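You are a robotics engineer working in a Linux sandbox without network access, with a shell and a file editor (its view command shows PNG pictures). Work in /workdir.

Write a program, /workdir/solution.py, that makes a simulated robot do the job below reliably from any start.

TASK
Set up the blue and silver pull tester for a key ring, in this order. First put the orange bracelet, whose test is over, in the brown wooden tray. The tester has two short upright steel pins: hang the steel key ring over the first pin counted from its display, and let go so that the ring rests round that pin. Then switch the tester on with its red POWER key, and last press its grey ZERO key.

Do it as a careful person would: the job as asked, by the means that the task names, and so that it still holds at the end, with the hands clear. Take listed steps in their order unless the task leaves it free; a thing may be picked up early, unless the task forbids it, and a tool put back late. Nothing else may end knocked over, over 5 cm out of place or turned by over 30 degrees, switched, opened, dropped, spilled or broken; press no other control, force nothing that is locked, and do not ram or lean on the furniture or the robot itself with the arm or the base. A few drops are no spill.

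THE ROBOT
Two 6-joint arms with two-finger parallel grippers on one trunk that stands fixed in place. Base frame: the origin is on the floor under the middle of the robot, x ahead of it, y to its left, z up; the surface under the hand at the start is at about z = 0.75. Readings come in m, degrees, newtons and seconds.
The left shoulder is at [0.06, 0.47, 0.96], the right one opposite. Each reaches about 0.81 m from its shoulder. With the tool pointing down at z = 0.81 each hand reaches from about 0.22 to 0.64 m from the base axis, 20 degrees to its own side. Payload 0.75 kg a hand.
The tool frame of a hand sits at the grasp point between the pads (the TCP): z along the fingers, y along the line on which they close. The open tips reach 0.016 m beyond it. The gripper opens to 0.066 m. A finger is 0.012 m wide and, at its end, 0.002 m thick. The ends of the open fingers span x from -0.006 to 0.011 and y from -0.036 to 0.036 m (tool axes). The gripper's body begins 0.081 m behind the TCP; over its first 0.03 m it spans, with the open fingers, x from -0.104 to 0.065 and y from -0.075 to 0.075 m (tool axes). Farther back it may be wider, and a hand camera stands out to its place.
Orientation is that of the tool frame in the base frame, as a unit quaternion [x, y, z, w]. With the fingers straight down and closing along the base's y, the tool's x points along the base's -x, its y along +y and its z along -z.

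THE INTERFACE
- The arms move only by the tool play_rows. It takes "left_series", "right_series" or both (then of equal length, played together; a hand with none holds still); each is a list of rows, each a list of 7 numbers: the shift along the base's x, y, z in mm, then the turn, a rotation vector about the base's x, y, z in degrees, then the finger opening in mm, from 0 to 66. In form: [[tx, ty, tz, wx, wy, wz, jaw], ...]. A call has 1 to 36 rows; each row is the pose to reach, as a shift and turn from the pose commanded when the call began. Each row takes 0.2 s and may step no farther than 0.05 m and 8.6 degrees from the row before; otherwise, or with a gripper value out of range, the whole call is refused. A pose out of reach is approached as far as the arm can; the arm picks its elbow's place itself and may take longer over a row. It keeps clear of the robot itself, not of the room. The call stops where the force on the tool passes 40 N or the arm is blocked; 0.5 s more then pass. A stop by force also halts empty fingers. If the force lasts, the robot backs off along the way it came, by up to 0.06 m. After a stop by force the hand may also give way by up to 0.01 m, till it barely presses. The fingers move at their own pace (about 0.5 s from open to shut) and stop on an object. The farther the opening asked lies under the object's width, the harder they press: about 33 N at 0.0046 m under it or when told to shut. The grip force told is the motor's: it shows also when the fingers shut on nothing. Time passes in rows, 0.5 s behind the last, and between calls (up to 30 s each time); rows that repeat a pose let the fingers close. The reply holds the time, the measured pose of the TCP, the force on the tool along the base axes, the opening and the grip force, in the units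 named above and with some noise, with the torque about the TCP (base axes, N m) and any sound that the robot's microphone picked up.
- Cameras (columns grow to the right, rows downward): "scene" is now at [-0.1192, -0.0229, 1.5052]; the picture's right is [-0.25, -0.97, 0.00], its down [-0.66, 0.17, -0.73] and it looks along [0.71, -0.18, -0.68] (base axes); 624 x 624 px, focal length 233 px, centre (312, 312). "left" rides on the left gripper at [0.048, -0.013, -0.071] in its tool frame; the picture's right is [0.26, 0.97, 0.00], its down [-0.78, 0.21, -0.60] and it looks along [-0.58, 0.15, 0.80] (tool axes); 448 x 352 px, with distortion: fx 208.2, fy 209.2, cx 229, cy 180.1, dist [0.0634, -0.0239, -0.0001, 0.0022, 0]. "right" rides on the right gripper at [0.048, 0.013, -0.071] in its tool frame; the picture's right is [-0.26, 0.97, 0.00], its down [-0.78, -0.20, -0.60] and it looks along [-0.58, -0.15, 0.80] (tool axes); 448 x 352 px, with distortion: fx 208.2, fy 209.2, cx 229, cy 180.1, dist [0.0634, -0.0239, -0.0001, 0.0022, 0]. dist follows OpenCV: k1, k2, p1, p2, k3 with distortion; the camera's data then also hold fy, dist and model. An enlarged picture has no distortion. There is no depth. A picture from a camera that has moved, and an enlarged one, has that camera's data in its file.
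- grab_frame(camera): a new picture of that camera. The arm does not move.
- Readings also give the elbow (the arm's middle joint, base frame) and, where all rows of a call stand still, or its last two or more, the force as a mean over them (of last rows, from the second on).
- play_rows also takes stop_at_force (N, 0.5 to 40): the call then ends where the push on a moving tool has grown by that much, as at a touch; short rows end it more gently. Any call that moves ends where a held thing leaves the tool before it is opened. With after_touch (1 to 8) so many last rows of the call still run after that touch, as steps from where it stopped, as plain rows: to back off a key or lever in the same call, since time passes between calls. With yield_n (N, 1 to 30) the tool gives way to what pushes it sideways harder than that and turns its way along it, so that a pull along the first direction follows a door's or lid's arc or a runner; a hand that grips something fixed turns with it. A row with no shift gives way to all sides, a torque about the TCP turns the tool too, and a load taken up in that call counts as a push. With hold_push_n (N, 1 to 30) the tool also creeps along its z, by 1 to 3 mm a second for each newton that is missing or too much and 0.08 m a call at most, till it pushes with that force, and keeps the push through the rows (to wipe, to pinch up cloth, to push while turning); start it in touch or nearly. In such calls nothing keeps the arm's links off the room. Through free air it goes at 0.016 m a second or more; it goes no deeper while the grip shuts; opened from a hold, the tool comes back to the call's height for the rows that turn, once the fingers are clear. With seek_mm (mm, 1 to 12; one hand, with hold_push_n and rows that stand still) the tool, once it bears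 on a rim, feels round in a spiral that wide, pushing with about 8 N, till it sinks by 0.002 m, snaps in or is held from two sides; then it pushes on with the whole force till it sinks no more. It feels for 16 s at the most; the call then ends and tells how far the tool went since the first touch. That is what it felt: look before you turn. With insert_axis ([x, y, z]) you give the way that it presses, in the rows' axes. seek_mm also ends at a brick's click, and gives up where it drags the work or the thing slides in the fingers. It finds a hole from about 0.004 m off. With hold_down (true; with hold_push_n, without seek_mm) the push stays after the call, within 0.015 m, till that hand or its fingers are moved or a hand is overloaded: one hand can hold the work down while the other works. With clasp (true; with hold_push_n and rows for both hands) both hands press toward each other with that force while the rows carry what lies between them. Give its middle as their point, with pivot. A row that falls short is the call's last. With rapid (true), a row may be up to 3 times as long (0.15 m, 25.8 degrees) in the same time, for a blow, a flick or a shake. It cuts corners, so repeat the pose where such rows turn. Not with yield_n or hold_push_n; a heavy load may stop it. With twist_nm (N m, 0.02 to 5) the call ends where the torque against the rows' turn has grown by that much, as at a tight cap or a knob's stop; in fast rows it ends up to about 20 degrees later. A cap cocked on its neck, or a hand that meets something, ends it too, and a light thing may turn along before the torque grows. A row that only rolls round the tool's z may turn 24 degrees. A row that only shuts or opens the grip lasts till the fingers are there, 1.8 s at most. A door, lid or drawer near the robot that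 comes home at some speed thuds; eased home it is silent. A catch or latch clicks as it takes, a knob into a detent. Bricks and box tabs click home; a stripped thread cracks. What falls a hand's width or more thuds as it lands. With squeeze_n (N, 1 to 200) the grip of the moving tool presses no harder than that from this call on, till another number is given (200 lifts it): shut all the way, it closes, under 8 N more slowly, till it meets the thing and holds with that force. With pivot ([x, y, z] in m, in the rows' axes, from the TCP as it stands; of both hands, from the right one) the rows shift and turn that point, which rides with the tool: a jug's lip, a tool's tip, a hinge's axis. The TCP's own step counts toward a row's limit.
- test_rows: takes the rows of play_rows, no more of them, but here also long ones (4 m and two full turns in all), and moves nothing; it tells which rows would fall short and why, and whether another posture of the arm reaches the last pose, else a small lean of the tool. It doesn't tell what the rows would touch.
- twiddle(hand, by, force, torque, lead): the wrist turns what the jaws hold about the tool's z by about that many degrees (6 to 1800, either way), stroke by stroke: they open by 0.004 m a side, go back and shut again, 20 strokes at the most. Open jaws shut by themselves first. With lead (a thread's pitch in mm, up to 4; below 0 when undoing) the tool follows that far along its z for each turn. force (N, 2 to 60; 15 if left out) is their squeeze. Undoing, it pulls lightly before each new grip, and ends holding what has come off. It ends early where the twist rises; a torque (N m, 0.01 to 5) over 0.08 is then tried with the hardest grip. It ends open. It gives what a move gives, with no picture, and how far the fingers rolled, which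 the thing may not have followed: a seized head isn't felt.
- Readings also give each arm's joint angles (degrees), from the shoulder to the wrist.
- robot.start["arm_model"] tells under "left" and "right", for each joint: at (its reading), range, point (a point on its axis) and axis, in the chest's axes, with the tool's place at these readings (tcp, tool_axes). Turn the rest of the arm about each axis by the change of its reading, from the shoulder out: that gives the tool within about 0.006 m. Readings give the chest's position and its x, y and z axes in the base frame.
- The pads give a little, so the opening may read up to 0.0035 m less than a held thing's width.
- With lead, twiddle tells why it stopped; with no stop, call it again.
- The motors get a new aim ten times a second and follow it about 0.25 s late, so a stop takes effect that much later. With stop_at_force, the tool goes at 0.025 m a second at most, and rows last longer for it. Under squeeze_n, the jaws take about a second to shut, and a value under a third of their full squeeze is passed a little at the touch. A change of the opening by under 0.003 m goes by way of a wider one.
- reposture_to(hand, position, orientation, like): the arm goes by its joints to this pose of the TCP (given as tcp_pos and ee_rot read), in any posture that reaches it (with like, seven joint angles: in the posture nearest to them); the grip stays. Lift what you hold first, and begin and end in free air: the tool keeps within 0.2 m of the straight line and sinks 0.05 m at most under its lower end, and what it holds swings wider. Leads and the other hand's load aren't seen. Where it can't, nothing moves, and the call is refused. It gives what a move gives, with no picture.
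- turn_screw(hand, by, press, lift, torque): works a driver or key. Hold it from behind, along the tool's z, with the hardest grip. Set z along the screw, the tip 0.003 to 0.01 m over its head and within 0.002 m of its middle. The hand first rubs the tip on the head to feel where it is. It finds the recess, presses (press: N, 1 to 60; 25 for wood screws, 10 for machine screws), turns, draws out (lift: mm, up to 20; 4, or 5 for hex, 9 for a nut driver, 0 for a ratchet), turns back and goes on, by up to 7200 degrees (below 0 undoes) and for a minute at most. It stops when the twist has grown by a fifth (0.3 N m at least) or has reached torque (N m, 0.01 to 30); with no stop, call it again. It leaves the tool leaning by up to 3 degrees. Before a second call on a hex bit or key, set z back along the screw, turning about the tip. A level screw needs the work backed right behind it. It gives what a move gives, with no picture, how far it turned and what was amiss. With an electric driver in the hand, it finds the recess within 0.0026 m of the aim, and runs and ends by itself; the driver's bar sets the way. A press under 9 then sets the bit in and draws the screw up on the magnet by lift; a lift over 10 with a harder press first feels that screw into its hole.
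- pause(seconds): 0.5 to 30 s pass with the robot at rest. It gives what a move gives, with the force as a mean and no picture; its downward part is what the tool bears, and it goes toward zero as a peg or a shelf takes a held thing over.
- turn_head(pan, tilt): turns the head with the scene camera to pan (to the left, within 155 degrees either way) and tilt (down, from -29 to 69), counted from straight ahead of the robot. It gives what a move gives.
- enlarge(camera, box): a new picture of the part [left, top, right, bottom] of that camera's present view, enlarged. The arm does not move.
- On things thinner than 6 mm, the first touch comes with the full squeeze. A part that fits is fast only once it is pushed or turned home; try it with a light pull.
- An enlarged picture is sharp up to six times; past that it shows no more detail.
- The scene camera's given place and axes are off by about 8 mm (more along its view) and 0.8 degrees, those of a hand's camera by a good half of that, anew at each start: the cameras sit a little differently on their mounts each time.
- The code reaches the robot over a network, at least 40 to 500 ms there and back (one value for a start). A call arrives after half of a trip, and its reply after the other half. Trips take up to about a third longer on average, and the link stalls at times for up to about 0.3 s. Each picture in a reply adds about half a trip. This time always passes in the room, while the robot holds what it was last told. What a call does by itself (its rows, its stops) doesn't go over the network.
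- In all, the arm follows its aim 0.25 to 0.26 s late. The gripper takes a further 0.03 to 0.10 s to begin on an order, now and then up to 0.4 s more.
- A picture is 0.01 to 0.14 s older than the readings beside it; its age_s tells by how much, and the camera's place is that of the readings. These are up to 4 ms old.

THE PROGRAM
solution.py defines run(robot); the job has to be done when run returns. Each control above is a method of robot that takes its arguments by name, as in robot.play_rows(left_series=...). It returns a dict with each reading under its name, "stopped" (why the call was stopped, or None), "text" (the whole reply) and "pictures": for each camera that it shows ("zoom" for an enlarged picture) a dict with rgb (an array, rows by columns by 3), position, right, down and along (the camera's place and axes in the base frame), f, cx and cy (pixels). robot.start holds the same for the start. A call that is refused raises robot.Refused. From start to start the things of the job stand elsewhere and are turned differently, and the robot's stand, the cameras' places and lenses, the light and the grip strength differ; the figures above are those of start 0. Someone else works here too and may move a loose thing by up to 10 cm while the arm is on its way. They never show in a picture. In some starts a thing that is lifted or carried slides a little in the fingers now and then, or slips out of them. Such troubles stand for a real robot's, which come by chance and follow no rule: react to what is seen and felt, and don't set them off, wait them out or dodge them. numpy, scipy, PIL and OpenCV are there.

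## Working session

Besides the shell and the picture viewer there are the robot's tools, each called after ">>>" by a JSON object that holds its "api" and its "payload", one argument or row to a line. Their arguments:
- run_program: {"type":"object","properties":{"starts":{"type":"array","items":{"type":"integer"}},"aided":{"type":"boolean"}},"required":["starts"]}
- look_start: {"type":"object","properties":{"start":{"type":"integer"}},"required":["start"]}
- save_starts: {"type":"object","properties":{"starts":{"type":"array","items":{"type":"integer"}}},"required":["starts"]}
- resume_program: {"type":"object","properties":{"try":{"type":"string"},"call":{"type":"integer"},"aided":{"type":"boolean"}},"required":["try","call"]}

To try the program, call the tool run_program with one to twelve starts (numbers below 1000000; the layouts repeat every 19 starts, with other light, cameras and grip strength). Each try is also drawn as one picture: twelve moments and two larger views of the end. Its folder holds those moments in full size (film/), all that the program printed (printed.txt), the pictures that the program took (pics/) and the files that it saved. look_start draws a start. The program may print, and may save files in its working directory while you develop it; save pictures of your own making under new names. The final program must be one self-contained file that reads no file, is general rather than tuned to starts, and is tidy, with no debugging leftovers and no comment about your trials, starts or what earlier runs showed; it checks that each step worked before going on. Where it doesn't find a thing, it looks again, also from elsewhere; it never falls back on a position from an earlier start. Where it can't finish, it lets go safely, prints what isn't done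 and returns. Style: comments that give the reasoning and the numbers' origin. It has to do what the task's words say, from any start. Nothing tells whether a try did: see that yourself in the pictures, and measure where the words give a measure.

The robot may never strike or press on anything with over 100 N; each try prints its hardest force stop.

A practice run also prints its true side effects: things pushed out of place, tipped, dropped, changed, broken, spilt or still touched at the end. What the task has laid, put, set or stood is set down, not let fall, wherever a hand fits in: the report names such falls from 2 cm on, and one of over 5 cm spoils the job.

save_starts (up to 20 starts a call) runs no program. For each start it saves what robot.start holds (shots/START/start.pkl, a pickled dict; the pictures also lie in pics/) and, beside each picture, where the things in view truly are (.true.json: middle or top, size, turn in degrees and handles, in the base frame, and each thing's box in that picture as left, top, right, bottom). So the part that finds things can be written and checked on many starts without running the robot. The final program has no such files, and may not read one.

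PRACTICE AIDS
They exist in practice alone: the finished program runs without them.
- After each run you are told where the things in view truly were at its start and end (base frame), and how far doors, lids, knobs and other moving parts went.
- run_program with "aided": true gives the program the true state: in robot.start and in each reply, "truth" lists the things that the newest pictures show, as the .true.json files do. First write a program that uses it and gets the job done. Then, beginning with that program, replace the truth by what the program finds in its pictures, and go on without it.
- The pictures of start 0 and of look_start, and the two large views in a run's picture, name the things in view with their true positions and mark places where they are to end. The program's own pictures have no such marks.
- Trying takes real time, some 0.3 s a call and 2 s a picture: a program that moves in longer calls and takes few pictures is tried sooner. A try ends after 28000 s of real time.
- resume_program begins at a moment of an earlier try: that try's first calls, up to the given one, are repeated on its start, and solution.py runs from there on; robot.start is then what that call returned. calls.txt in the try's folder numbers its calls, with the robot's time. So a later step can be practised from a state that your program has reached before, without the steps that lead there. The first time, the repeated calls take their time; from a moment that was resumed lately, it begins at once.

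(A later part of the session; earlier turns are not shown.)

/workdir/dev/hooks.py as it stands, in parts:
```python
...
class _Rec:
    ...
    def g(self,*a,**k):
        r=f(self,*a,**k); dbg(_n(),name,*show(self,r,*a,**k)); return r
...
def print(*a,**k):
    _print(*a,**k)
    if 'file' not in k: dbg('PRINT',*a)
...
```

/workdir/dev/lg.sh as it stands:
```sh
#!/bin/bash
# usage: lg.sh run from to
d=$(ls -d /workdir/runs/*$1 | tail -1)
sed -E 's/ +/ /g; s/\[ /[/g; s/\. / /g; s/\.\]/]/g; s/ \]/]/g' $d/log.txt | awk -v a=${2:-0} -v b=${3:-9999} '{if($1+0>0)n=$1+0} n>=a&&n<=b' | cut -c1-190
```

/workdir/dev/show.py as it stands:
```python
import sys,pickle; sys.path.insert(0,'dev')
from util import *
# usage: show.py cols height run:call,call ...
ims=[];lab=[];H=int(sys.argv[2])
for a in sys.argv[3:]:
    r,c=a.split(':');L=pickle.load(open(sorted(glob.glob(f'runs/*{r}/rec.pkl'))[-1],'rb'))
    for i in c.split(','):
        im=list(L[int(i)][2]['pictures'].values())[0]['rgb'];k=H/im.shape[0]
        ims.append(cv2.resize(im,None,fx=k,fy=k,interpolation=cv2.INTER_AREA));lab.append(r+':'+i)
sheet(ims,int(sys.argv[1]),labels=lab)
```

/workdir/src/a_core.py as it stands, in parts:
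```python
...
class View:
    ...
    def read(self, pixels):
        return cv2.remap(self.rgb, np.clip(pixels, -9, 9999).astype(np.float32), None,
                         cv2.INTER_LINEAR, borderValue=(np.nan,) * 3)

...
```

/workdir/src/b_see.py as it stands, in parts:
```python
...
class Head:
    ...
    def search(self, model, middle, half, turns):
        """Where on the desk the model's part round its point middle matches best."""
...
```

```bash
cd /workdir && for r in 022_start19 022_start21; do echo == $r; dev/lg.sh $r | grep -E "find ring|PRINT|grip|manages True|touch_down" | grep -vE "find ring 0.[12]|find ring.* 18\] err" | cut -c1-120 | head -90; done
```

```text
== 022_start19
11 find ring 0.90 [363 4.5 0] err [-0.1 0.2] rel [-87 4.5]
12 find ring 0.99 [362.5 4.5 0] err [-0.6 0.2] rel [-0.5 0]
17 manages True -70 [363.9 0.7 16.6]
21 find ring 0.75 [363.5 3 0] err [0.4 -1.3] rel [1 -1.5]
28 touch_down 2.5 [365.3 -1 4.6]
29 find ring 0.76 [361 6.3 2.5] err [-2.1 2] rel [-3 3.5]
40 touch_down 0.4 [362.7 1.7 5]
41 find ring 0.75 [360.9 6.4 2.9] err [-2.2 2.2] rel [-0.5 1]
42 grip (0,) w 28.2 [365.9 2.8 4.8] Fz 4.4 obj [-1.2 0.7 -2.8] tilt 0
46 find ring 0.57 [367.8 -8.7 39] err [-0.1 1.1] rel [1 2.5]
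51 grip (0,) w 0.0 [419.3 -21.8 60.5] Fz 2.8 
PRINT Trouble: DROP (-54, 0) -> [-79 -2 2] tilt 180
60 find ring 0.89 [390 -18 0] err [-1.8 0.1] rel [-60 -18]
61 find ring 0.99 [390.5 -18 0] err [-1.3 0.1] rel [0.5 0]
62 manages True 5 [394.5 -17.7 16.6]
66 find ring 0.98 [390 -19.5 0] err [-1.8 -1.4] rel [-0.5 -1.5]
72 touch_down 2.6 [394.1 -20.6 5.1]
73 find ring 0.57 [386.6 -20 2.6] err [-5.1 -1.8] rel [-3.5 1]
86 touch_down -0.1 [391.7 -23.6 5]
87 find ring 0.62 [386.2 -20.4 2.5] err [-5.6 -2.3] rel [-1.5 3.5]
88 grip (0,) w 28.2 [392.9 -25.1 5.2] Fz 9.2 obj [2.9 1.7 -3.2] tilt 177
100 touch_down 2.6 [361.2 -13.3 5.1]
101 grip (48,) w 47.5 [359.5 -16.4 5.1] Fz 6.7 obj [4.1 5.9 -3.1] tilt 180
108 find ring 0.93 [363 -9 0] err [-0.9 1.8] rel [-87 -9]
109 find ring 0.99 [363 -8.5 0] err [-0.9 2.3] rel [0 0.5]
110 manages True -70 [364.4 -12.3 16.6]
114 find ring 0.77 [364 -11.5 0] err [0.1 -0.7] rel [1 -3]
122 touch_down 2.1 [367.6 -17.9 4.3]
123 find ring 0.68 [362.2 -9.2 2.1] err [-1.6 1.6] rel [-4 5]
135 touch_down -0.2 [365.1 -13.7 4.1]
136 find ring 0.68 [362.2 -9 2] err [-1.6 1.8] rel [-1.5 1]
137 grip (0,) w 30.1 [366.6 -13.1 4.1] Fz 8.8 obj [-3.4 0.5 -2.1] tilt 180
PRINT Trouble: stopped in row 3 (left hand): the held thing left the tool; the commanded pose is now the measured one
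147 find ring 0.92 [370.5 -30 0] err [4.6 -20.2] rel [-79.5 -30]
148 find ring 0.99 [371 -30 0] err [5.1 -20.2] rel [0.5 0]
149 manages True -70 [372.4 -33.8 16.6]
153 find ring 0.80 [372 -30 0] err [6.1 -20.2] rel [1 0]
164 touch_down 2.0 [373.9 -34.2 4.1]
165 find ring 0.70 [370.5 -28 2] err [4.6 -18.2] rel [-2 2.5]
166 grip (0,) w 30.1 [376 -34.4 4.4] Fz 6.6 obj [-4.7 0.2 -2.4] tilt 180
170 find ring 0.67 [364.5 -3 38.5] err [0.5 -0.2] rel [-1 5.5]
177 grip (0,) w 0.0 [419.2 -6.9 66.6] Fz -6.2 
PRINT Trouble: DROP (-57, 15) -> [-86 14 2] tilt 0
186 find ring 0.91 [384 -1.5 0] err [-1 0.5] rel [-66 -1.5]
187 find ring 0.99 [385 -2 0] err [0 0] rel [1 -0.5]
188 manages True 5 [389 -1.7 16.6]
192 find ring 0.97 [383.5 -3.5 0] err [-1.5 -1.5] rel [-1.5 -1.5]
201 touch_down 1.8 [389.4 -5.6 4.6]
202 find ring 0.49 [380.9 -4 2.1] err [-4.1 -1.9] rel [-4.5 2]
217 touch_down -0.2 [385.5 -2.7 4.6]
218 find ring 0.53 [381 -3.5 2.1] err [-4 -1.5] rel [-0.5 -0.5]
219 grip (0,) w 28.2 [384.6 -4.7 4.4] Fz 9.3 obj [1.5 1.5 -2.4] tilt 0
233 touch_down 1.8 [361.3 -13.4 4.3]
234 grip (48,) w 45.9 [360.9 -10 4.5] Fz 12.4 obj [2 -1.7 -2.5] tilt 0
241 find ring 0.90 [361.5 -10.5 0] err [-1.4 1.2] rel [-88.5 -10.5]
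242 find ring 0.99 [362 -11 0] err [-0.9 0.7] rel [0.5 -0.5]
243 manages True -70 [363.4 -14.8 16.6]
247 find ring 0.74 [362 -11.5 0] err [-0.9 0.2] rel [0 -0.5]
258 touch_down 1.3 [364.4 -16.2 3.6]
259 find ring 0.76 [360.5 -9 1.4] err [-2.3 2.8] rel [-2.5 3.5]
270 touch_down 0.1 [361.9 -14.2 3.6]
271 find ring 0.76 [360.5 -8.5 1.5] err [-2.3 3.3] rel [0 2]
272 grip (0,) w 0.0 [363.4 -12.6 4.5] Fz 6.3 obj [11.8 -2.9 -1.5] tilt 4
273 grip (48,) w 46.8 [354.9 -15.8 3.7] Fz 9.0 obj [13.1 5 -1.7] tilt 0
PRINT Trouble: the fingers missed the ring
283 find ring 0.91 [363 -24 0] err [-0.6 2.7] rel [-87 -24]
284 find ring 0.99 [363 -24.5 0] err [-0.6 2.2] rel [0 -0.5]
285 manages True -70 [364.4 -28.3 16.6]
289 find ring 0.68 [363.5 -27 0] err [-0.1 -0.3] rel [0.5 -2.5]
300 touch_down 1.6 [365.3 -31.9 3.7]
301 find ring 0.73 [361.5 -24.7 1.6] err [-2.2 2.1] rel [-2.5 3.5]
312 touch_down -0.2 [364.3 -31 3.5]
313 find ring 0.72 [361.5 -24.3 1.3] err [-2.2 2.5] rel [-1.5 3]
325 touch_down 0.2 [363.9 -29.6 3.8]
326 find ring 0.74 [361.6 -24.4 1.6] err [-2.1 2.4] rel [-1 1.5]
327 grip (0,) w 28.2 [363.9 -29.6 3.8] Fz 7.5 obj [-1.5 1.3 -1.8] tilt 0
332 find ring 0.57 [366.6 -6.2 41.1] err [-0.3 1.6] rel [0.5 3]
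337 grip (0,) w 0.0 [405.4 25.8 57.5] Fz -8.4 obj [-2.8 -2.2 -53.5] tilt 10
PRINT Trouble: DROP (-64, 45) -> [-69 44 4] tilt 10
346 find ring 0.61 [402 27 0] err [-0.4 -0.7] rel [-48 27]
347 find ring 0.70 [403.5 27 0] err [1.1 -0.7] rel [1.5 0]
348 manages True 5 [407.5 27.3 16.6]
352 find ring 0.70 [401.5 26 0] err [-0.9 -1.7] rel [-2 -1]
358 touch_down 2.2 [405.6 25.1 4.7]
359 find ring 0.47 [400.1 26.3 2.2] err [-2.3 -1.5] rel [-1.5 1.5]
360 grip (0,) w 28.2 [406 23.6 4.9] Fz 7.2 obj [-5.5 1.7 -0.9] tilt 10
371 touch_down 2.3 [360.9 -11.8 4.8]
372 grip (48,) w 46.4 [360.3 -10.9 5] Fz 11.5 obj [-4.4 1.3 -3] tilt 0
379 find ring 0.90 [355.5 -10.5 0] err [-0.4 -0.9] rel [-94.5 -10.5]
380 find ring 0.99 [355.5 -10 0] err [-0.4 -0.4] rel [0 0.5]
== 022_start21
11 find ring 0.93 [261 51 0] err [-0.5 0.3] rel [-189 51]
12 find ring 0.98 [260.5 50.5 0] err [-1 -0.2] rel [-0.5 -0.5]
18 manages True -55 [262.8 47.2 16.6]
22 find ring 0.85 [264 49.5 0] err [2.5 -1.2] rel [3.5 -1]
29 touch_down 3.6 [266.8 45.9 4.9]
30 find ring 0.76 [261.5 51.2 3.6] err [0.1 0.6] rel [-3 2]
40 touch_down -0.0 [264.8 47.2 4.8]
41 find ring 0.78 [261 51.4 3.5] err [-0.5 0.8] rel [-1.5 1]
42 grip (0,) w 28.1 [267.7 49.4 4.6] Fz 8.2 obj [-4 0.2 -2.6] tilt 0
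46 find ring 0.69 [414.8 106.7 38.6] err [-1.4 -0.6] rel [-2 2.5]
51 grip (0,) w 0.0 [457.2 128.4 57.4] Fz -4.4 obj [0.1 -2.3 -53.4] tilt 12
PRINT Trouble: DROP (-66, 30) -> [-66 28 4] tilt 12
60 find ring 0.55 [456 127.5 0] err [0.9 -0] rel [6 127.5]
61 find ring 0.67 [454 127.5 0] err [-1.1 -0] rel [-2 0]
62 manages True 5 [458 127.8 16.6]
66 find ring 0.62 [457.5 126 0] err [2.4 -1.5] rel [3.5 -1.5]
73 touch_down 4.3 [462.4 126.7 6.8]
74 find ring 0.45 [453.9 123.4 4.3] err [-1.3 -4.1] rel [-4.5 -3]
85 touch_down -1.4 [458.6 122.7 5.5]
86 find ring 0.47 [455.6 123.4 3] err [0.5 -4.1] rel [1 1]
87 grip (0,) w 28.4 [458.8 126.6 5.2] Fz 11.8 obj [-5.4 3.4 -1.2] tilt 11
96 touch_down 3.2 [411.3 103.6 5.7]
97 grip (48,) w 47.5 [411.1 100.2 5.8] Fz 7.7 obj [-4.9 6 -3.8] tilt 0
104 find ring 0.91 [406.5 106.5 0] err [0.3 0.2] rel [-43.5 106.5]
105 find ring 0.98 [406.5 107 0] err [0.3 0.7] rel [0 0.5]
106 manages True -70 [407.9 103.2 16.6]
110 find ring 0.78 [407 106 0] err [0.8 -0.3] rel [0.5 -1]
118 touch_down 1.6 [408.6 102.1 2.8]
119 find ring 0.77 [405.3 107.3 1.5] err [-1 1.1] rel [-2 1.5]
120 grip (0,) w 30.2 [411.1 102.3 2.7] Fz 8.3 obj [-4.9 1 -0.7] tilt 0
124 find ring 0.69 [416.5 106.7 39.7] err [-0.8 0.3] rel [-1.5 4]
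129 grip (0,) w 0.0 [468.2 106.8 58.1] Fz -4.0 
PRINT Trouble: DROP (-55, 10) -> [-85 12 2] tilt 180
138 find ring 0.86 [435 109.5 0] err [-1.2 -1.9] rel [-15 109.5]
139 find ring 0.99 [434.5 109.5 0] err [-1.7 -1.9] rel [-0.5 0]
140 manages True -70 [435.9 105.7 16.6]
144 find ring 0.78 [437 110.5 0] err [0.8 -0.9] rel [2.5 1]
149 touch_down 5.1 [438.2 107.3 6.5]
150 find ring 0.56 [433.9 114 5.2] err [-2.3 2.6] rel [-3 3]
163 touch_down -2.0 [435.1 110.4 4.4]
164 find ring 0.72 [434.7 112.6 3.2] err [-1.5 1.2] rel [1 -1.5]
165 grip (0,) w 28.4 [436.1 108.1 3.7] Fz 8.9 obj [-1.2 0.6 -1.7] tilt 178
PRINT Trouble: stopped in row 4 (left hand): the held thing left the tool; the commanded pose is now the measured one
175 find ring 0.84 [432 108 0] err [-4.2 -1.4] rel [-18 108]
176 find ring 0.99 [432 108.5 0] err [-4.2 -0.9] rel [0 0.5]
177 manages True -70 [433.4 104.7 16.6]
181 find ring 0.78 [433.5 108 0] err [-2.7 -1.4] rel [1.5 -0.5]
190 touch_down 3.3 [435.6 103.6 4.5]
191 find ring 0.73 [431.2 110.3 3.3] err [-5 0.9] rel [-3 3]
203 touch_down -1.8 [433.7 106.2 2.9]
204 find ring 0.79 [431.3 109.4 1.6] err [-4.9 0] rel [-1 -0.5]
205 grip (0,) w 28.1 [433.8 106.4 2.9] Fz 8.1 obj [2.7 1.5 -0.9] tilt 180
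209 find ring 0.66 [417.7 102 38.8] err [-0.5 -0.4] rel [1.5 -3]
215 grip (0,) w 0.0 [466.6 116.3 62.4] Fz -7.0 obj [5 -3.2 -50.4] tilt 128
PRINT Trouble: DROP (-50, 12) -> [-56 11 12] tilt 128
224 find ring 0.31 [466.5 111 0] err [1.3 0.5] rel [16.5 111]
225 find ring 0.37 [468 111 0] err [2.8 0.5] rel [1.5 0]
226 find ring 0.34 [506.1 88.1 44.8] err [40.9 -22.5] rel [45.9 -11.5]
228 find ring 0.36 [104.7 137.3 0] err [-360.5 26.8] rel [-185.3 -62.7]
230 find ring 0.37 [479.3 104.7 0] err [14.1 -5.9] rel [189.3 34.7]
232 find ring 0.37 [487.3 369.3 0] err [22.1 258.8] rel [197.3 29.3]
234 find ring 0.30 [490 640 0] err [24.8 529.5] rel [200 160]
PRINT Trouble: the ring is not seen
242 find ring 0.37 [468 112.5 0] err [2.8 2] rel [18 112.5]
243 find ring 0.36 [470 111 0] err [4.8 0.5] rel [2 -1.5]
246 find ring 0.36 [106 129.3 0] err [-359.2 18.8] rel [-184 -70.7]
248 find ring 0.37 [476.7 102 0] err [11.5 -8.5] rel [186.7 32]
250 find ring 0.36 [103.3 253.3 0] err [-361.9 142.8] rel [-186.7 -86.7]
252 find ring 0.30 [172.7 490.7 0] err [-292.5 380.1] rel [-117.3 10.7]
PRINT Trouble: the ring is not seen
260 find ring 0.40 [466.5 109.5 0] err [1.3 -1] rel [16.5 109.5]
261 find ring 0.41 [468 109.5 0] err [2.8 -1] rel [1.5 0]
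264 find ring 0.36 [104.7 136 0] err [-360.5 25.5] rel [-185.3 -64]
266 find ring 0.42 [476.7 106 0] err [11.5 -4.5] rel [186.7 36]
268 find ring 0.39 [476.7 140 0] err [11.5 29.5] rel [186.7 -200]
270 find ring 0.30 [274 593.3 0] err [-191.2 482.8] rel [-16 113.3]
PRINT Trouble: the ring is not seen
278 find ring 0.32 [466.5 111 0] err [1.3 0.5] rel [16.5 111]
279 find ring 0.37 [470 110.5 0] err [4.8 -0] rel [3.5 -0.5]
282 find ring 0.36 [104.7 134.7 0] err [-360.5 24.1] rel [-185.3 -65.3]
284 find ring 0.41 [475.3 104.7 0] err [10.1 -5.9] rel [185.3 34.7]
286 find ring 0.35 [484.7 370.7 0] err [19.5 260.1] rel [194.7 30.7]
288 find ring 0.30 [172.7 490.7 0] err [-292.5 380.1] rel [-117.3 10.7]
PRINT Trouble: the ring is not seen
296 find ring 0.32 [466.5 111 0] err [1.3 0.5] rel [16.5 111]
297 find ring 0.37 [470 110.5 0] err [4.8 -0] rel [3.5 -0.5]
300 find ring 0.34 [104.7 144 0] err [-360.5 33.5] rel [-185.3 -56]
302 find ring 0.41 [475.3 103.3 0] err [10.1 -7.2] rel [185.3 33.3]
304 find ring 0.36 [103.3 252 0] err [-361.9 141.5] rel [-186.7 -88]
PRINT Trouble: the ring is not seen
```

```bash
cd /workdir && cat > dev/grips.py <<'E'
import sys,re,glob,pickle,numpy as np
np.set_printoptions(suppress=True,precision=1)
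def vs(l): return [np.array(x.split(),float) for x in re.findall(r'\[([^\]]*)\]',l)]
for d in sorted(sum([glob.glob('runs/'+p+'*') for p in sys.argv[1:]],[])):
    L=open(d+'/log.txt').read().split('\n')
    for i,l in enumerate(L):
        if 'manages True' in l: h=np.radians(int(l.split()[3])); R=np.array([[np.cos(h),-np.sin(h)],[np.sin(h),np.cos(h)]]); n=0
        if 'touch_down' in l: n+=1
        if 'grip (0,)' in l and 'find ring' in L[i-1] and 'touch_down' in L[i-2]:
            hand=vs(L[i-2])[0]; c,err,rel=vs(L[i-1]); g=vs(l)
            look=(c-hand)[:2]@R; true=(c[:2]-err-hand[:2])@R; mv=(g[0]-hand)[:2]@R
            out='';inh=''
            for m in L[i+1:i+40]:
                if 'find ring' in m and not inh: inh=str(vs(m)[2]@R)
                if 'PRINT' in m: out=m[15:45]+' @%d'%(last-int(l.split()[0])); break
                if 'grip (4' in m and 'w 0.0' not in l: out='ok'; break
                t=m.split()
                if t and t[0].isdigit(): last=int(t[0])
                if t and t[0]=='STOPPED': last=int(t[1])
            if 'DROP' in out: out='ok'
            fz=re.search(r'Fz (\S+)',L[i-3]).group(1)
            print(d[5:].replace('start',''),l.split()[0],'h%d n%d'%(round(np.degrees(h)),n),'Fz',fz,'look',look,'true',true,'hand',mv,'after',g[1][:2] if len(g)>1 else '','inhand',inh,re.search(r'w \S+',l).group(0),l.split()[-1],out)
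E
python3 dev/grips.py 016 017 018 019 02 | sed -E 's/ +/ /g; s/\[ /[/g; s/\. / /g; s/\.\]/]/g; s/ \]/]/g'
```

```text
016_10 94 h-70 n2 Fz 9.8 look [-6.3 -0.8] true [-4.6 0.1] hand [-0.5 -2.4] after [-7.1 0.4] inhand [-6.6 0.8] w 28.4 1 ok
016_11 86 h-70 n1 Fz 10.8 look [-6 0.2] true [-4 0.1] hand [2 0] after [-5 -0.3] inhand [-5.3 -1.3] w 30.1 0 ok
016_12 82 h-70 n1 Fz 8.9 look [-5.7 -0.4] true [-2.4 0.4] hand [2.5 1.1] after [-3.3 0.9] inhand [-4.8 -1.5] w 28.1 1 ok
016_14 94 h-70 n1 Fz 8.4 look [-7.1 0] true [-6.4 0.4] hand [-1.4 2.2] after [14.4 1.7] inhand w 0.0 4 the fingers missed the ring @1
016_14 118 h-70 n1 Fz 10.8 look [-7.2 0.1] true [-6.9 -0.3] hand [0.7 1.8] after [-2.5 0.5] inhand [-1.9 -0.9] w 28.2 0 ok
016_16 103 h-70 n2 Fz 8.3 look [-5.2 -0.1] true [0.5 1.3] hand [-0 4.4] after [4 0.8] inhand [0.3 0.9] w 28.4 0 ok
016_18 95 h-70 n2 Fz 8.6 look [-5.3 -0.6] true [-1.6 -2.1] hand [0.6 -1.4] after [2.6 -2.5] inhand [1.2 1.7] w 28.2 0 ok
016_3 93 h-145 n1 Fz 7.8 look [-4.7 -0.1] true [-1.5 2.5] hand [-0.6 -0.4] after [-1 3] inhand w 30.1 0 stopped in row 6 (left hand): @2
016_3 140 h-115 n1 Fz 10.4 look [-6.9 -0.8] true [-1.5 2] hand [-0.1 -0.2] after [1.8 2.5] inhand [-1.5 0.9] w 28.3 1 ok
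016_5 88 h-70 n1 Fz 8.9 look [-6.2 -2.9] true [-5.9 -0.9] hand [-0 -2.4] after [-5.8 1.3] inhand [-3.5 -0.9] w 28.1 0 ok
016_9 83 h-85 n1 Fz 7.1 look [-6.2 -2.9] true [-2.2 -2.3] hand [2.3 -1] after [-3.4 -0.4] inhand [-5.5 0.5] w 28.4 1 okTraceback (most recent call last):
  File "/workdir/dev/grips.py", line 5, in <module>
    L=open(d+'/log.txt').read().split('\n')
      ~~~~^^^^^^^^^^^^^^
FileNotFoundError: [Errno 2] No such file or directory: 'runs/017_start14/log.txt'
```

```bash
cd /workdir && python3 dev/grips.py 018 019 02 | sed -E 's/ +/ /g; s/\[ /[/g; s/\. / /g; s/\.\]/]/g; s/ \]/]/g; s/ \(left hand\)://'; cat dev/exp_grip.py; cat runs/017_start14/printed.txt | cut -c1-150 | head -40
```

```text
018_19 96 h-70 n2 Fz 10.0 look [-3.8 0.5] true [-1.7 -0.6] hand [0.1 -0] after [-2.3 -1.5] inhand [-2 1.8] w 28.3 0 ok
018_20 91 h-100 n1 Fz 9.7 look [-5.9 -1.3] true [-6.6 -1.4] hand [0.5 -3.2] after [-4.6 -0.8] inhand [-1.7 -1.8] w 28.1 0 stopped in row 4 @7
018_20 157 h20 n3 Fz 8.7 look [-3.8 2] true [-1.2 4.4] hand [0.8 0.9] after [1.4 1.3] inhand [1.9 -0.7] w 28.1 179 ok
018_21 100 h-55 n2 Fz 10.0 look [-4.7 -0.1] true [-4.1 -0.6] hand [0.2 5.6] after [-3.9 -0.2] inhand [-3.2 -0.2] w 28.1 1 ok
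018_23 94 h-145 n1 Fz 11.0 look [-6.2 -2.2] true [-5.8 -5.8] hand [1.3 1.8] after [-7.1 -3.8] inhand [-0.7 -6.2] w 28.3 0 stopped in row 5 @7
018_23 130 h-70 n1 Fz 8.6 look [-6.1 -1.4] true [-4.3 -1.1] hand [2.2 -2.3] after [-5.5 1.1] inhand w 28.3 180 stopped in row 4 @1
018_23 168 h-70 n2 Fz 12.2 look [-1.9 -0.3] true [-0.1 -0.8] hand [0.4 5] after [-1.3 1] inhand w 28.3 180 stopped in row 8 @2
018_23 194 h-70 n1 Fz 8.3 look [-6.9 -0.6] true [-5.7 0.2] hand [1.7 -2.1] after [-6.4 1.9] inhand [-5.7 0.5] w 28.3 1 ok
018_25 106 h-160 n1 Fz 10.3 look [-6.8 -0.6] true [-4 -6.2] hand [-0.1 0.4] after [1.8 -5.5] inhand [0.6 0.3] w 28.1 2 ok
018_27 84 h-70 n1 Fz 8.9 look [-5.2 -3.3] true [-6.6 -0.5] hand [-0.2 -3.9] after [-6.7 2.3] inhand [-3 -1] w 28.1 1 ok
018_32 91 h-70 n1 Fz 7.3 look [-6.6 -1.1] true [-5.8 0.3] hand [0.3 -4.4] after [-3.1 1.4] inhand [-0.9 1.9] w 28.4 3 ok
018_34 96 h-70 n2 Fz 11.3 look [-4 -0] true [-0.4 -0.1] hand [-0.6 -5.2] after [0.5 -0.2] inhand [-3 -1] w 28.3 0 ok
018_36 97 h-160 n1 Fz 11.7 look [-5.4 -1.1] true [-1.8 -5.2] hand [0.5 -0.7] after [2 -4.1] inhand [1.1 -1.5] w 28.1 0 ok

def _run(robot):
    job=Job(robot); job.survey(0); arm=job.left; tester=job.tester
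    home=job.on_desk(RING); job.calibrate(arm); centre=home
    combos=[(sq,hx) for sq in (4,8,14) for hx in (-6,-3.5,-1,1.5)]
    for sq,hx in combos:
        RING.squeeze=sq
        lean, heading = arm.lean_for(tester.at), bearing(tester.axes[:, 0]) - 70
        hold = np.array([hx, 0, -sole(lean)]); axes = hand_axes(heading, lean)
        try:
            job.pick_up(arm, RING, centre, lean, hold, Pose(axes, tester([-105, 5, 40])))
            a=_held(arm)
            job.carry(arm,Pose(axes, tester([-150, 60, 70])),Pose(axes, tester([-150, 40, 20])))
            print('RES',sq,hx,'w %.1f'%arm.width,a,'->',_held(arm),file=_LOG)
            arm.touch_down(arm.pose.at_height(sole(lean)),6); job.release(arm,48); centre=arm.pose.at*[1,1,0]
        except job.troubles as t:
            print('RES',sq,hx,'FAIL',str(t)[:80],file=_LOG)
            try:
                arm.touch_down(arm.pose.at_height(sole(lean)),6); job.release(arm,48); arm.park()
            except job.troubles: pass
            centre=job.on_desk(RING)
            if centre is None: return
0.0422 0.3 [0.3775, 0.1585, 0.7691] [3.3, -3.7, 5.2] [([0.376, 0.163, 0.752], 0)] None
0.0369 0.1 [0.3776, 0.1589, 0.7691] [3.6, -3.2, 6.0] [([0.376, 0.163, 0.752], 0)] None
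0.0338 0.2 [0.378, 0.1592, 0.7693] [3.6, -4.0, 4.8] [([0.376, 0.163, 0.752], 0)] None
0.0301 0.0 [0.3781, 0.1595, 0.7692] [1.9, -2.2, 6.4] [([0.377, 0.163, 0.752], 0)] None
0.0285 9.2 [0.3781, 0.1598, 0.7692] [-3.6, 2.9, 4.9] [([0.378, 0.162, 0.752], 2)] None
0.0282 12.5 [0.3781, 0.1598, 0.7692] [0.6, 0.3, 7.1] [([0.378, 0.162, 0.752], 2)] None
0.0282 12.5 [0.3722, 0.1645, 0.7938] [7.9, -7.1, -8.9] [([0.372, 0.167, 0.777], 2)] NoneTraceback (most recent call last):
  File "/workdir/dev/grips.py", line 5, in <module>
    L=open(d+'/log.txt').read().split('\n')
      ~~~~^^^^^^^^^^^^^^
FileNotFoundError: [Errno 2] No such file or directory: 'runs/019_start23/log.txt'
```

```bash
cd /workdir && python3 dev/grips.py 02 | sed -E 's/ +/ /g; s/\[ /[/g; s/\. / /g; s/\.\]/]/g; s/ \]/]/g; s/ \(left hand\)://' | cut -c1-150; python3 dev/show.py 3 440 022_start19:271,136,326 016_start14:93,117 022_start21:204
```

```text
020_19 40 h-70 n2 Fz 8.6 look [-4.1 -0.4] true [-1.1 0.9] hand [0.9 1.3] after [-1.4 1.5] inhand [-1.1 1.5] w 28.2 0 ok
020_19 93 h-10 n2 Fz 8.8 look [-3.2 1.2] true [-0.9 2.7] hand [-0.1 3.4] after [-2 1.1] inhand [0.6 2.1] w 28.2 11 ok
020_19 127 h-85 n1 Fz 8.8 look [-6.7 -1.8] true [-4.5 -0] hand [-0.2 -0.1] after [1.7 -0.5] inhand [1.7 2.4] w 28.2 3 ok
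020_19 177 h-85 n2 Fz 9.7 look [-5.1 -0.4] true [-0.3 -0.5] hand [0.2 2] after [14.6 -2.2] inhand w 0.0 180 the fingers missed the ring @1
020_19 223 h-70 n2 Fz 8.9 look [-4.9 -1.3] true [-2.5 0.1] hand [0.4 -4.9] after [1.6 0] inhand [7.8 -3.4] w 28.2 179 ok
020_19 291 h-70 n3 Fz 9.4 look [-5.2 -0.1] true [-2.1 0] hand [-1.1 2.9] after [-0.6 1.2] inhand [-1.4 2.1] w 28.3 180 n row 5 the held @6
020_19 336 h-70 n2 Fz 9.9 look [-6.7 -1.6] true [-4 -1.2] hand [1.9 -3.3] after [-3.4 0.2] inhand w 28.1 180 stopped in row 4 @1
020_19 373 h-70 n2 Fz 7.7 look [-4.6 -0.3] true [-2.3 0.5] hand [1.4 0.6] after [-2.3 0.6] inhand [-3.1 1.7] w 28.2 180 ok
020_21 30 h-70 n1 Fz 9.6 look [-6.9 -0.6] true [-5.7 -1] hand [1.5 0.4] after [-3.7 -0.5] inhand [-3 -1] w 28.1 0 stopped in row 2 @8
020_21 62 h-70 n1 Fz 9.1 look [-6.1 -1.4] true [-4.6 -1.2] hand [-1.2 2.9] after [-3 0.1] inhand [-3 -1] w 28.1 180 ok
020_21 109 h-70 n2 Fz 11.3 look [-5.3 -0.6] true [-4 0.8] hand [1.9 1.2] after [-4.3 1.3] inhand [-3.8 -0.2] w 29.9 0 ok
020_21 191 h-70 n1 Fz 8.8 look [-5.8 -2.1] true [-3.9 -1.4] hand [2.2 4.1] after [2.1 0] inhand w 28.1 2 stopped in row 3 @1
020_25 45 h-160 n1 Fz 7.1 look [-5.6 -1.6] true [-3 -6.9] hand [-0.1 -2.2] after [-2 -5] inhand [0.9 -3.5] w 28.1 0 ok
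021_19 44 h-70 n2 Fz 8.1 look [-5.4 -1.1] true [-3.3 0.2] hand [-0.3 -0.1] after [-2.7 1.3] inhand [-2 1.8] w 28.2 0 ok
021_19 80 h5 n1 Fz 9.6 look [-0.9 1.6] true [1.4 3] hand [-0.8 -1.6] after [2.9 1.6] inhand w 28.1 16 ok
021_19 136 h-70 n2 Fz 9.1 look [-6.4 -0.7] true [-3.2 -0.1] hand [0.3 0.3] after [2.6 1.5] inhand [2.3 1.8] w 28.2 2 ok
021_21 41 h-55 n2 Fz 8.8 look [-4.7 -0.1] true [-4 -1.4] hand [0 2.4] after [-5.9 -1.1] inhand [-5.1 0.5] w 28.4 1 ok
021_21 85 h5 n2 Fz 10.5 look [-0 -0.5] true [0.6 2.2] hand [-1 -0.6] after [1.7 3.7] inhand w 28.4 12 stopped in row 4 @1
021_21 110 h5 n1 Fz 7.4 look [-3.1 -0.7] true [-2.5 1.7] hand [1.9 -0.1] after [-4.3 2.8] inhand w 29.9 10 ok
021_21 145 h-70 n1 Fz 6.5 look [-6.5 -2.3] true [-4.5 -1.1] hand [3.1 1.4] after [-8.4 1] inhand [-7.6 -0.4] w 28.1 0 ok
021_21 195 h-70 n2 Fz 9.1 look [-5.6 -1.6] true [-4.5 -0.6] hand [1.3 3.3] after [-4.1 1] inhand [-3.7 -1.3] w 28.1 180 ok
021_21 226 h-70 n1 Fz 9.2 look [-4.9 -1.3] true [-4.1 -1.8] hand [-0.4 2.9] after [-3.9 0.7] inhand [-4.1 -1.2] w 28.1 179 ok
021_21 258 h-70 n1 Fz 8.8 look [-5.6 -1.5] true [-3.4 0.6] hand [0.5 -0.6] after [-4.3 0.3] inhand [-3.7 -1.3] w 28.1 0 ok
021_21 290 h-70 n1 Fz 9.2 look [-7.3 -1.5] true [-5.4 -2.9] hand [1.1 -4.3] after [-5.8 0.3] inhand [-5.7 -1.1] w 28.4 0 stopped in row 6 @7
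021_21 321 h-70 n1 Fz 9.5 look [-6.5 -1.2] true [-4.8 0.6] hand [-0.1 1.5] after [-4.1 1] inhand [-3 -1] w 28.1 3 ok
021_25 46 h-160 n1 Fz 6.9 look [-5.5 -0] true [-3.2 -5.4] hand [-0.2 1.2] after [-1.5 -5.1] inhand w 26.8 19 stopped in row 3 @1
021_25 118 h-160 n1 Fz 9.0 look [-5.1 -0.2] true [-2.5 -4.9] hand [0.3 2.1] after [-2.4 -5] inhand [-0.6 -4.6] w 28.1 0 ok
021_25 154 h5 n1 Fz 10.0 look [0.7 2.4] true [1.9 3.8] hand [0.3 -0] after [3.5 1.7] inhand w 28.1 12 stopped in row 4 @1
021_25 203 h-25 n2 Fz 10.1 look [-2.4 1.3] true [0.3 2.7] hand [2.6 0] after [-1.6 0.8] inhand w 28.9 8 stopped in row 4 @1
021_25 231 h-25 n1 Fz 10.5 look [-5.4 4.3] true [-1.5 5.9] hand [2.9 6.4] after [-5.3 1.3] inhand w 30.2 2 stopped in row 4 @1
021_25 257 h-25 n1 Fz 10.3 look [-6.1 4.6] true [-3.1 5.6] hand [2.4 6.3] after [-5.4 1.6] inhand w 29.9 3 stopped in row 4 @1
021_25 296 h-40 n2 Fz 9.1 look [-5.6 1.3] true [-1.3 2.5] hand [0.3 4.3] after [-2.8 1.1] inhand [-3.5 1] w 28.1 0 ok
021_25 330 h5 n1 Fz 9.5 look [-0.9 1.1] true [0.5 1.6] hand [1 -2.6] after [-0.8 1.2] inhand w 30.2 12 ok
021_25 377 h-70 n2 Fz 10.7 look [-3.9 0.5] true [-2.4 0.9] hand [1.6 0.1] after [-3.1 0.4] inhand [-3 -1] w 28.1 0 ok
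022_19 42 h-70 n2 Fz 8.2 look [-5 -0.1] true [-2.2 1.2] hand [0.1 3.4] after [-1.2 0.7] inhand [-2 1.8] w 28.2 0 ok
022_19 88 h5 n2 Fz 9.0 look [-5.2 3.7] true [0.6 5.5] hand [1.1 -1.6] after [2.9 1.7] inhand w 28.2 177 ok
022_19 137 h-70 n2 Fz 10.1 look [-5.4 -1.1] true [-3.2 -0.2] hand [-0.1 1.6] after [-3.4 0.5] inhand w 30.1 180 stopped in row 3 @1
022_19 166 h-70 n1 Fz 9.1 look [-7 -1.1] true [-25.7 0.8] hand [0.9 1.9] after [-4.7 0.2] inhand [-5.5 0.9] w 30.1 180 ok
022_19 219 h5 n2 Fz 10.3 look [-4.6 -0.4] true [-0.4 0.7] hand [-1.1 -1.9] after [1.5 1.5] inhand w 28.2 0 ok
022_19 272 h-70 n2 Fz 8.1 look [-5.8 0.6] true [-1.9 1.7] hand [-1 2] after [11.8 -2.9] inhand w 0.0 4 the fingers missed the ring @1
022_19 327 h-70 n3 Fz 9.6 look [-5.7 -0.4] true [-2.7 0.8] hand [0 0] after [-1.5 1.3] inhand [-2.6 1.5] w 28.2 0 ok
022_19 360 h5 n1 Fz 8.8 look [-5.4 1.7] true [-3 3] hand [0.3 -1.5] after [-5.5 1.7] inhand w 28.2 10 ok
022_19 409 h-70 n2 Fz 8.8 look [-7.1 -1] true [-4.3 -0.1] hand [1.7 0.6] after [-5.2 1.1] inhand [-5.5 0.9] w 30.1 0 ok
022_19 457 h-70 n2 Fz 7.6 look [-4.5 -1.5] true [-2.3 -0.3] hand [-0.1 -1.9] after [14.7 1.6] inhand w 0.0 180 the fingers missed the ring @1
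022_21 42 h-55 n2 Fz 8.9 look [-5.6 -0.7] true [-4.7 -0.8] hand [-0.1 3.6] after [-4 0.2] inhand [-3.2 -0.2] w 28.1 0 ok
022_21 87 h5 n2 Fz 10.5 look [-2.9 1] true [-3.1 5.1] hand [0.5 3.9] after [-5.4 3.4] inhand w 28.4 11 ok
022_21 120 h-70 n1 Fz 10.3 look [-6 -1.3] true [-4.6 -0.8] hand [0.7 2.4] after [-4.9 1] inhand [-4.3 -0] w 30.2 0 ok
022_21 165 h-70 n2 Fz 11.3 look [-2.2 0.4] true [-0.6 1.4] hand [2.5 0.2] after [-1.2 0.6] inhand w 28.4 178 stopped in row 4 @1
022_21 205 h-70 n2 Fz 8.5 look [-3.8 -1.2] true [-2.2 3.4] hand [-0.2 0.2] after [2.7 1.5] inhand [3.3 0.4] w 28.1 180 ok
022_25 46 h-160 n1 Fz 10.1 look [-6.6 0.4] true [-4 -5.1] hand [-0.4 0.6] after [0 -4.9] inhand [1.2 -1] w 28.1 2 ok
022_25 79 h5 n1 Fz 7.9 look [-5.8 2.1] true [-3.8 2.9] hand [-0.1 -2.5] after [-6 1.6] inhand w 28.1 11 ok
022_25 126 h-70 n2 Fz 8.2 look [-5 -0.1] true [-3.8 0.7] hand [2.2 -0.6] after [-4.2 0.6] inhand [-4.3 -0] w 30.2 0 ok
022_25 157 h-70 n1 Fz 9.5 look [-5.1 -0.2] true [-4.2 -0.6] hand [-0.4 3.5] after [-3.3 0.1] inhand [-3.9 0.9] w 30.2 0 ok
022_25 191 h5 n1 Fz 10.0 look [-6.5 0.7] true [-3.3 2] hand [1 0.9] after [-3.3 0.9] inhand w 28.1 180 ok
022_25 224 h-70 n1 Fz 8.4 look [-5.7 -0.5] true [-4.9 1.2] hand [2.8 -0.5] after [-7 0.5] inhand [-7 -0.1] w 30.2 180 ok
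022_25 261 h5 n1 Fz 9.9 look [-5.7 3.2] true [-2.5 4] hand [0 0] after [-2.8 1.1] inhand w 28.1 180 ok
022_25 310 h-70 n2 Fz 9.0 look [-5.1 -0.2] true [-3.7 0.5] hand [0.9 -1.5] after [-4 0.7] inhand [-3.8 -0.2] w 30.2 180 ok
```

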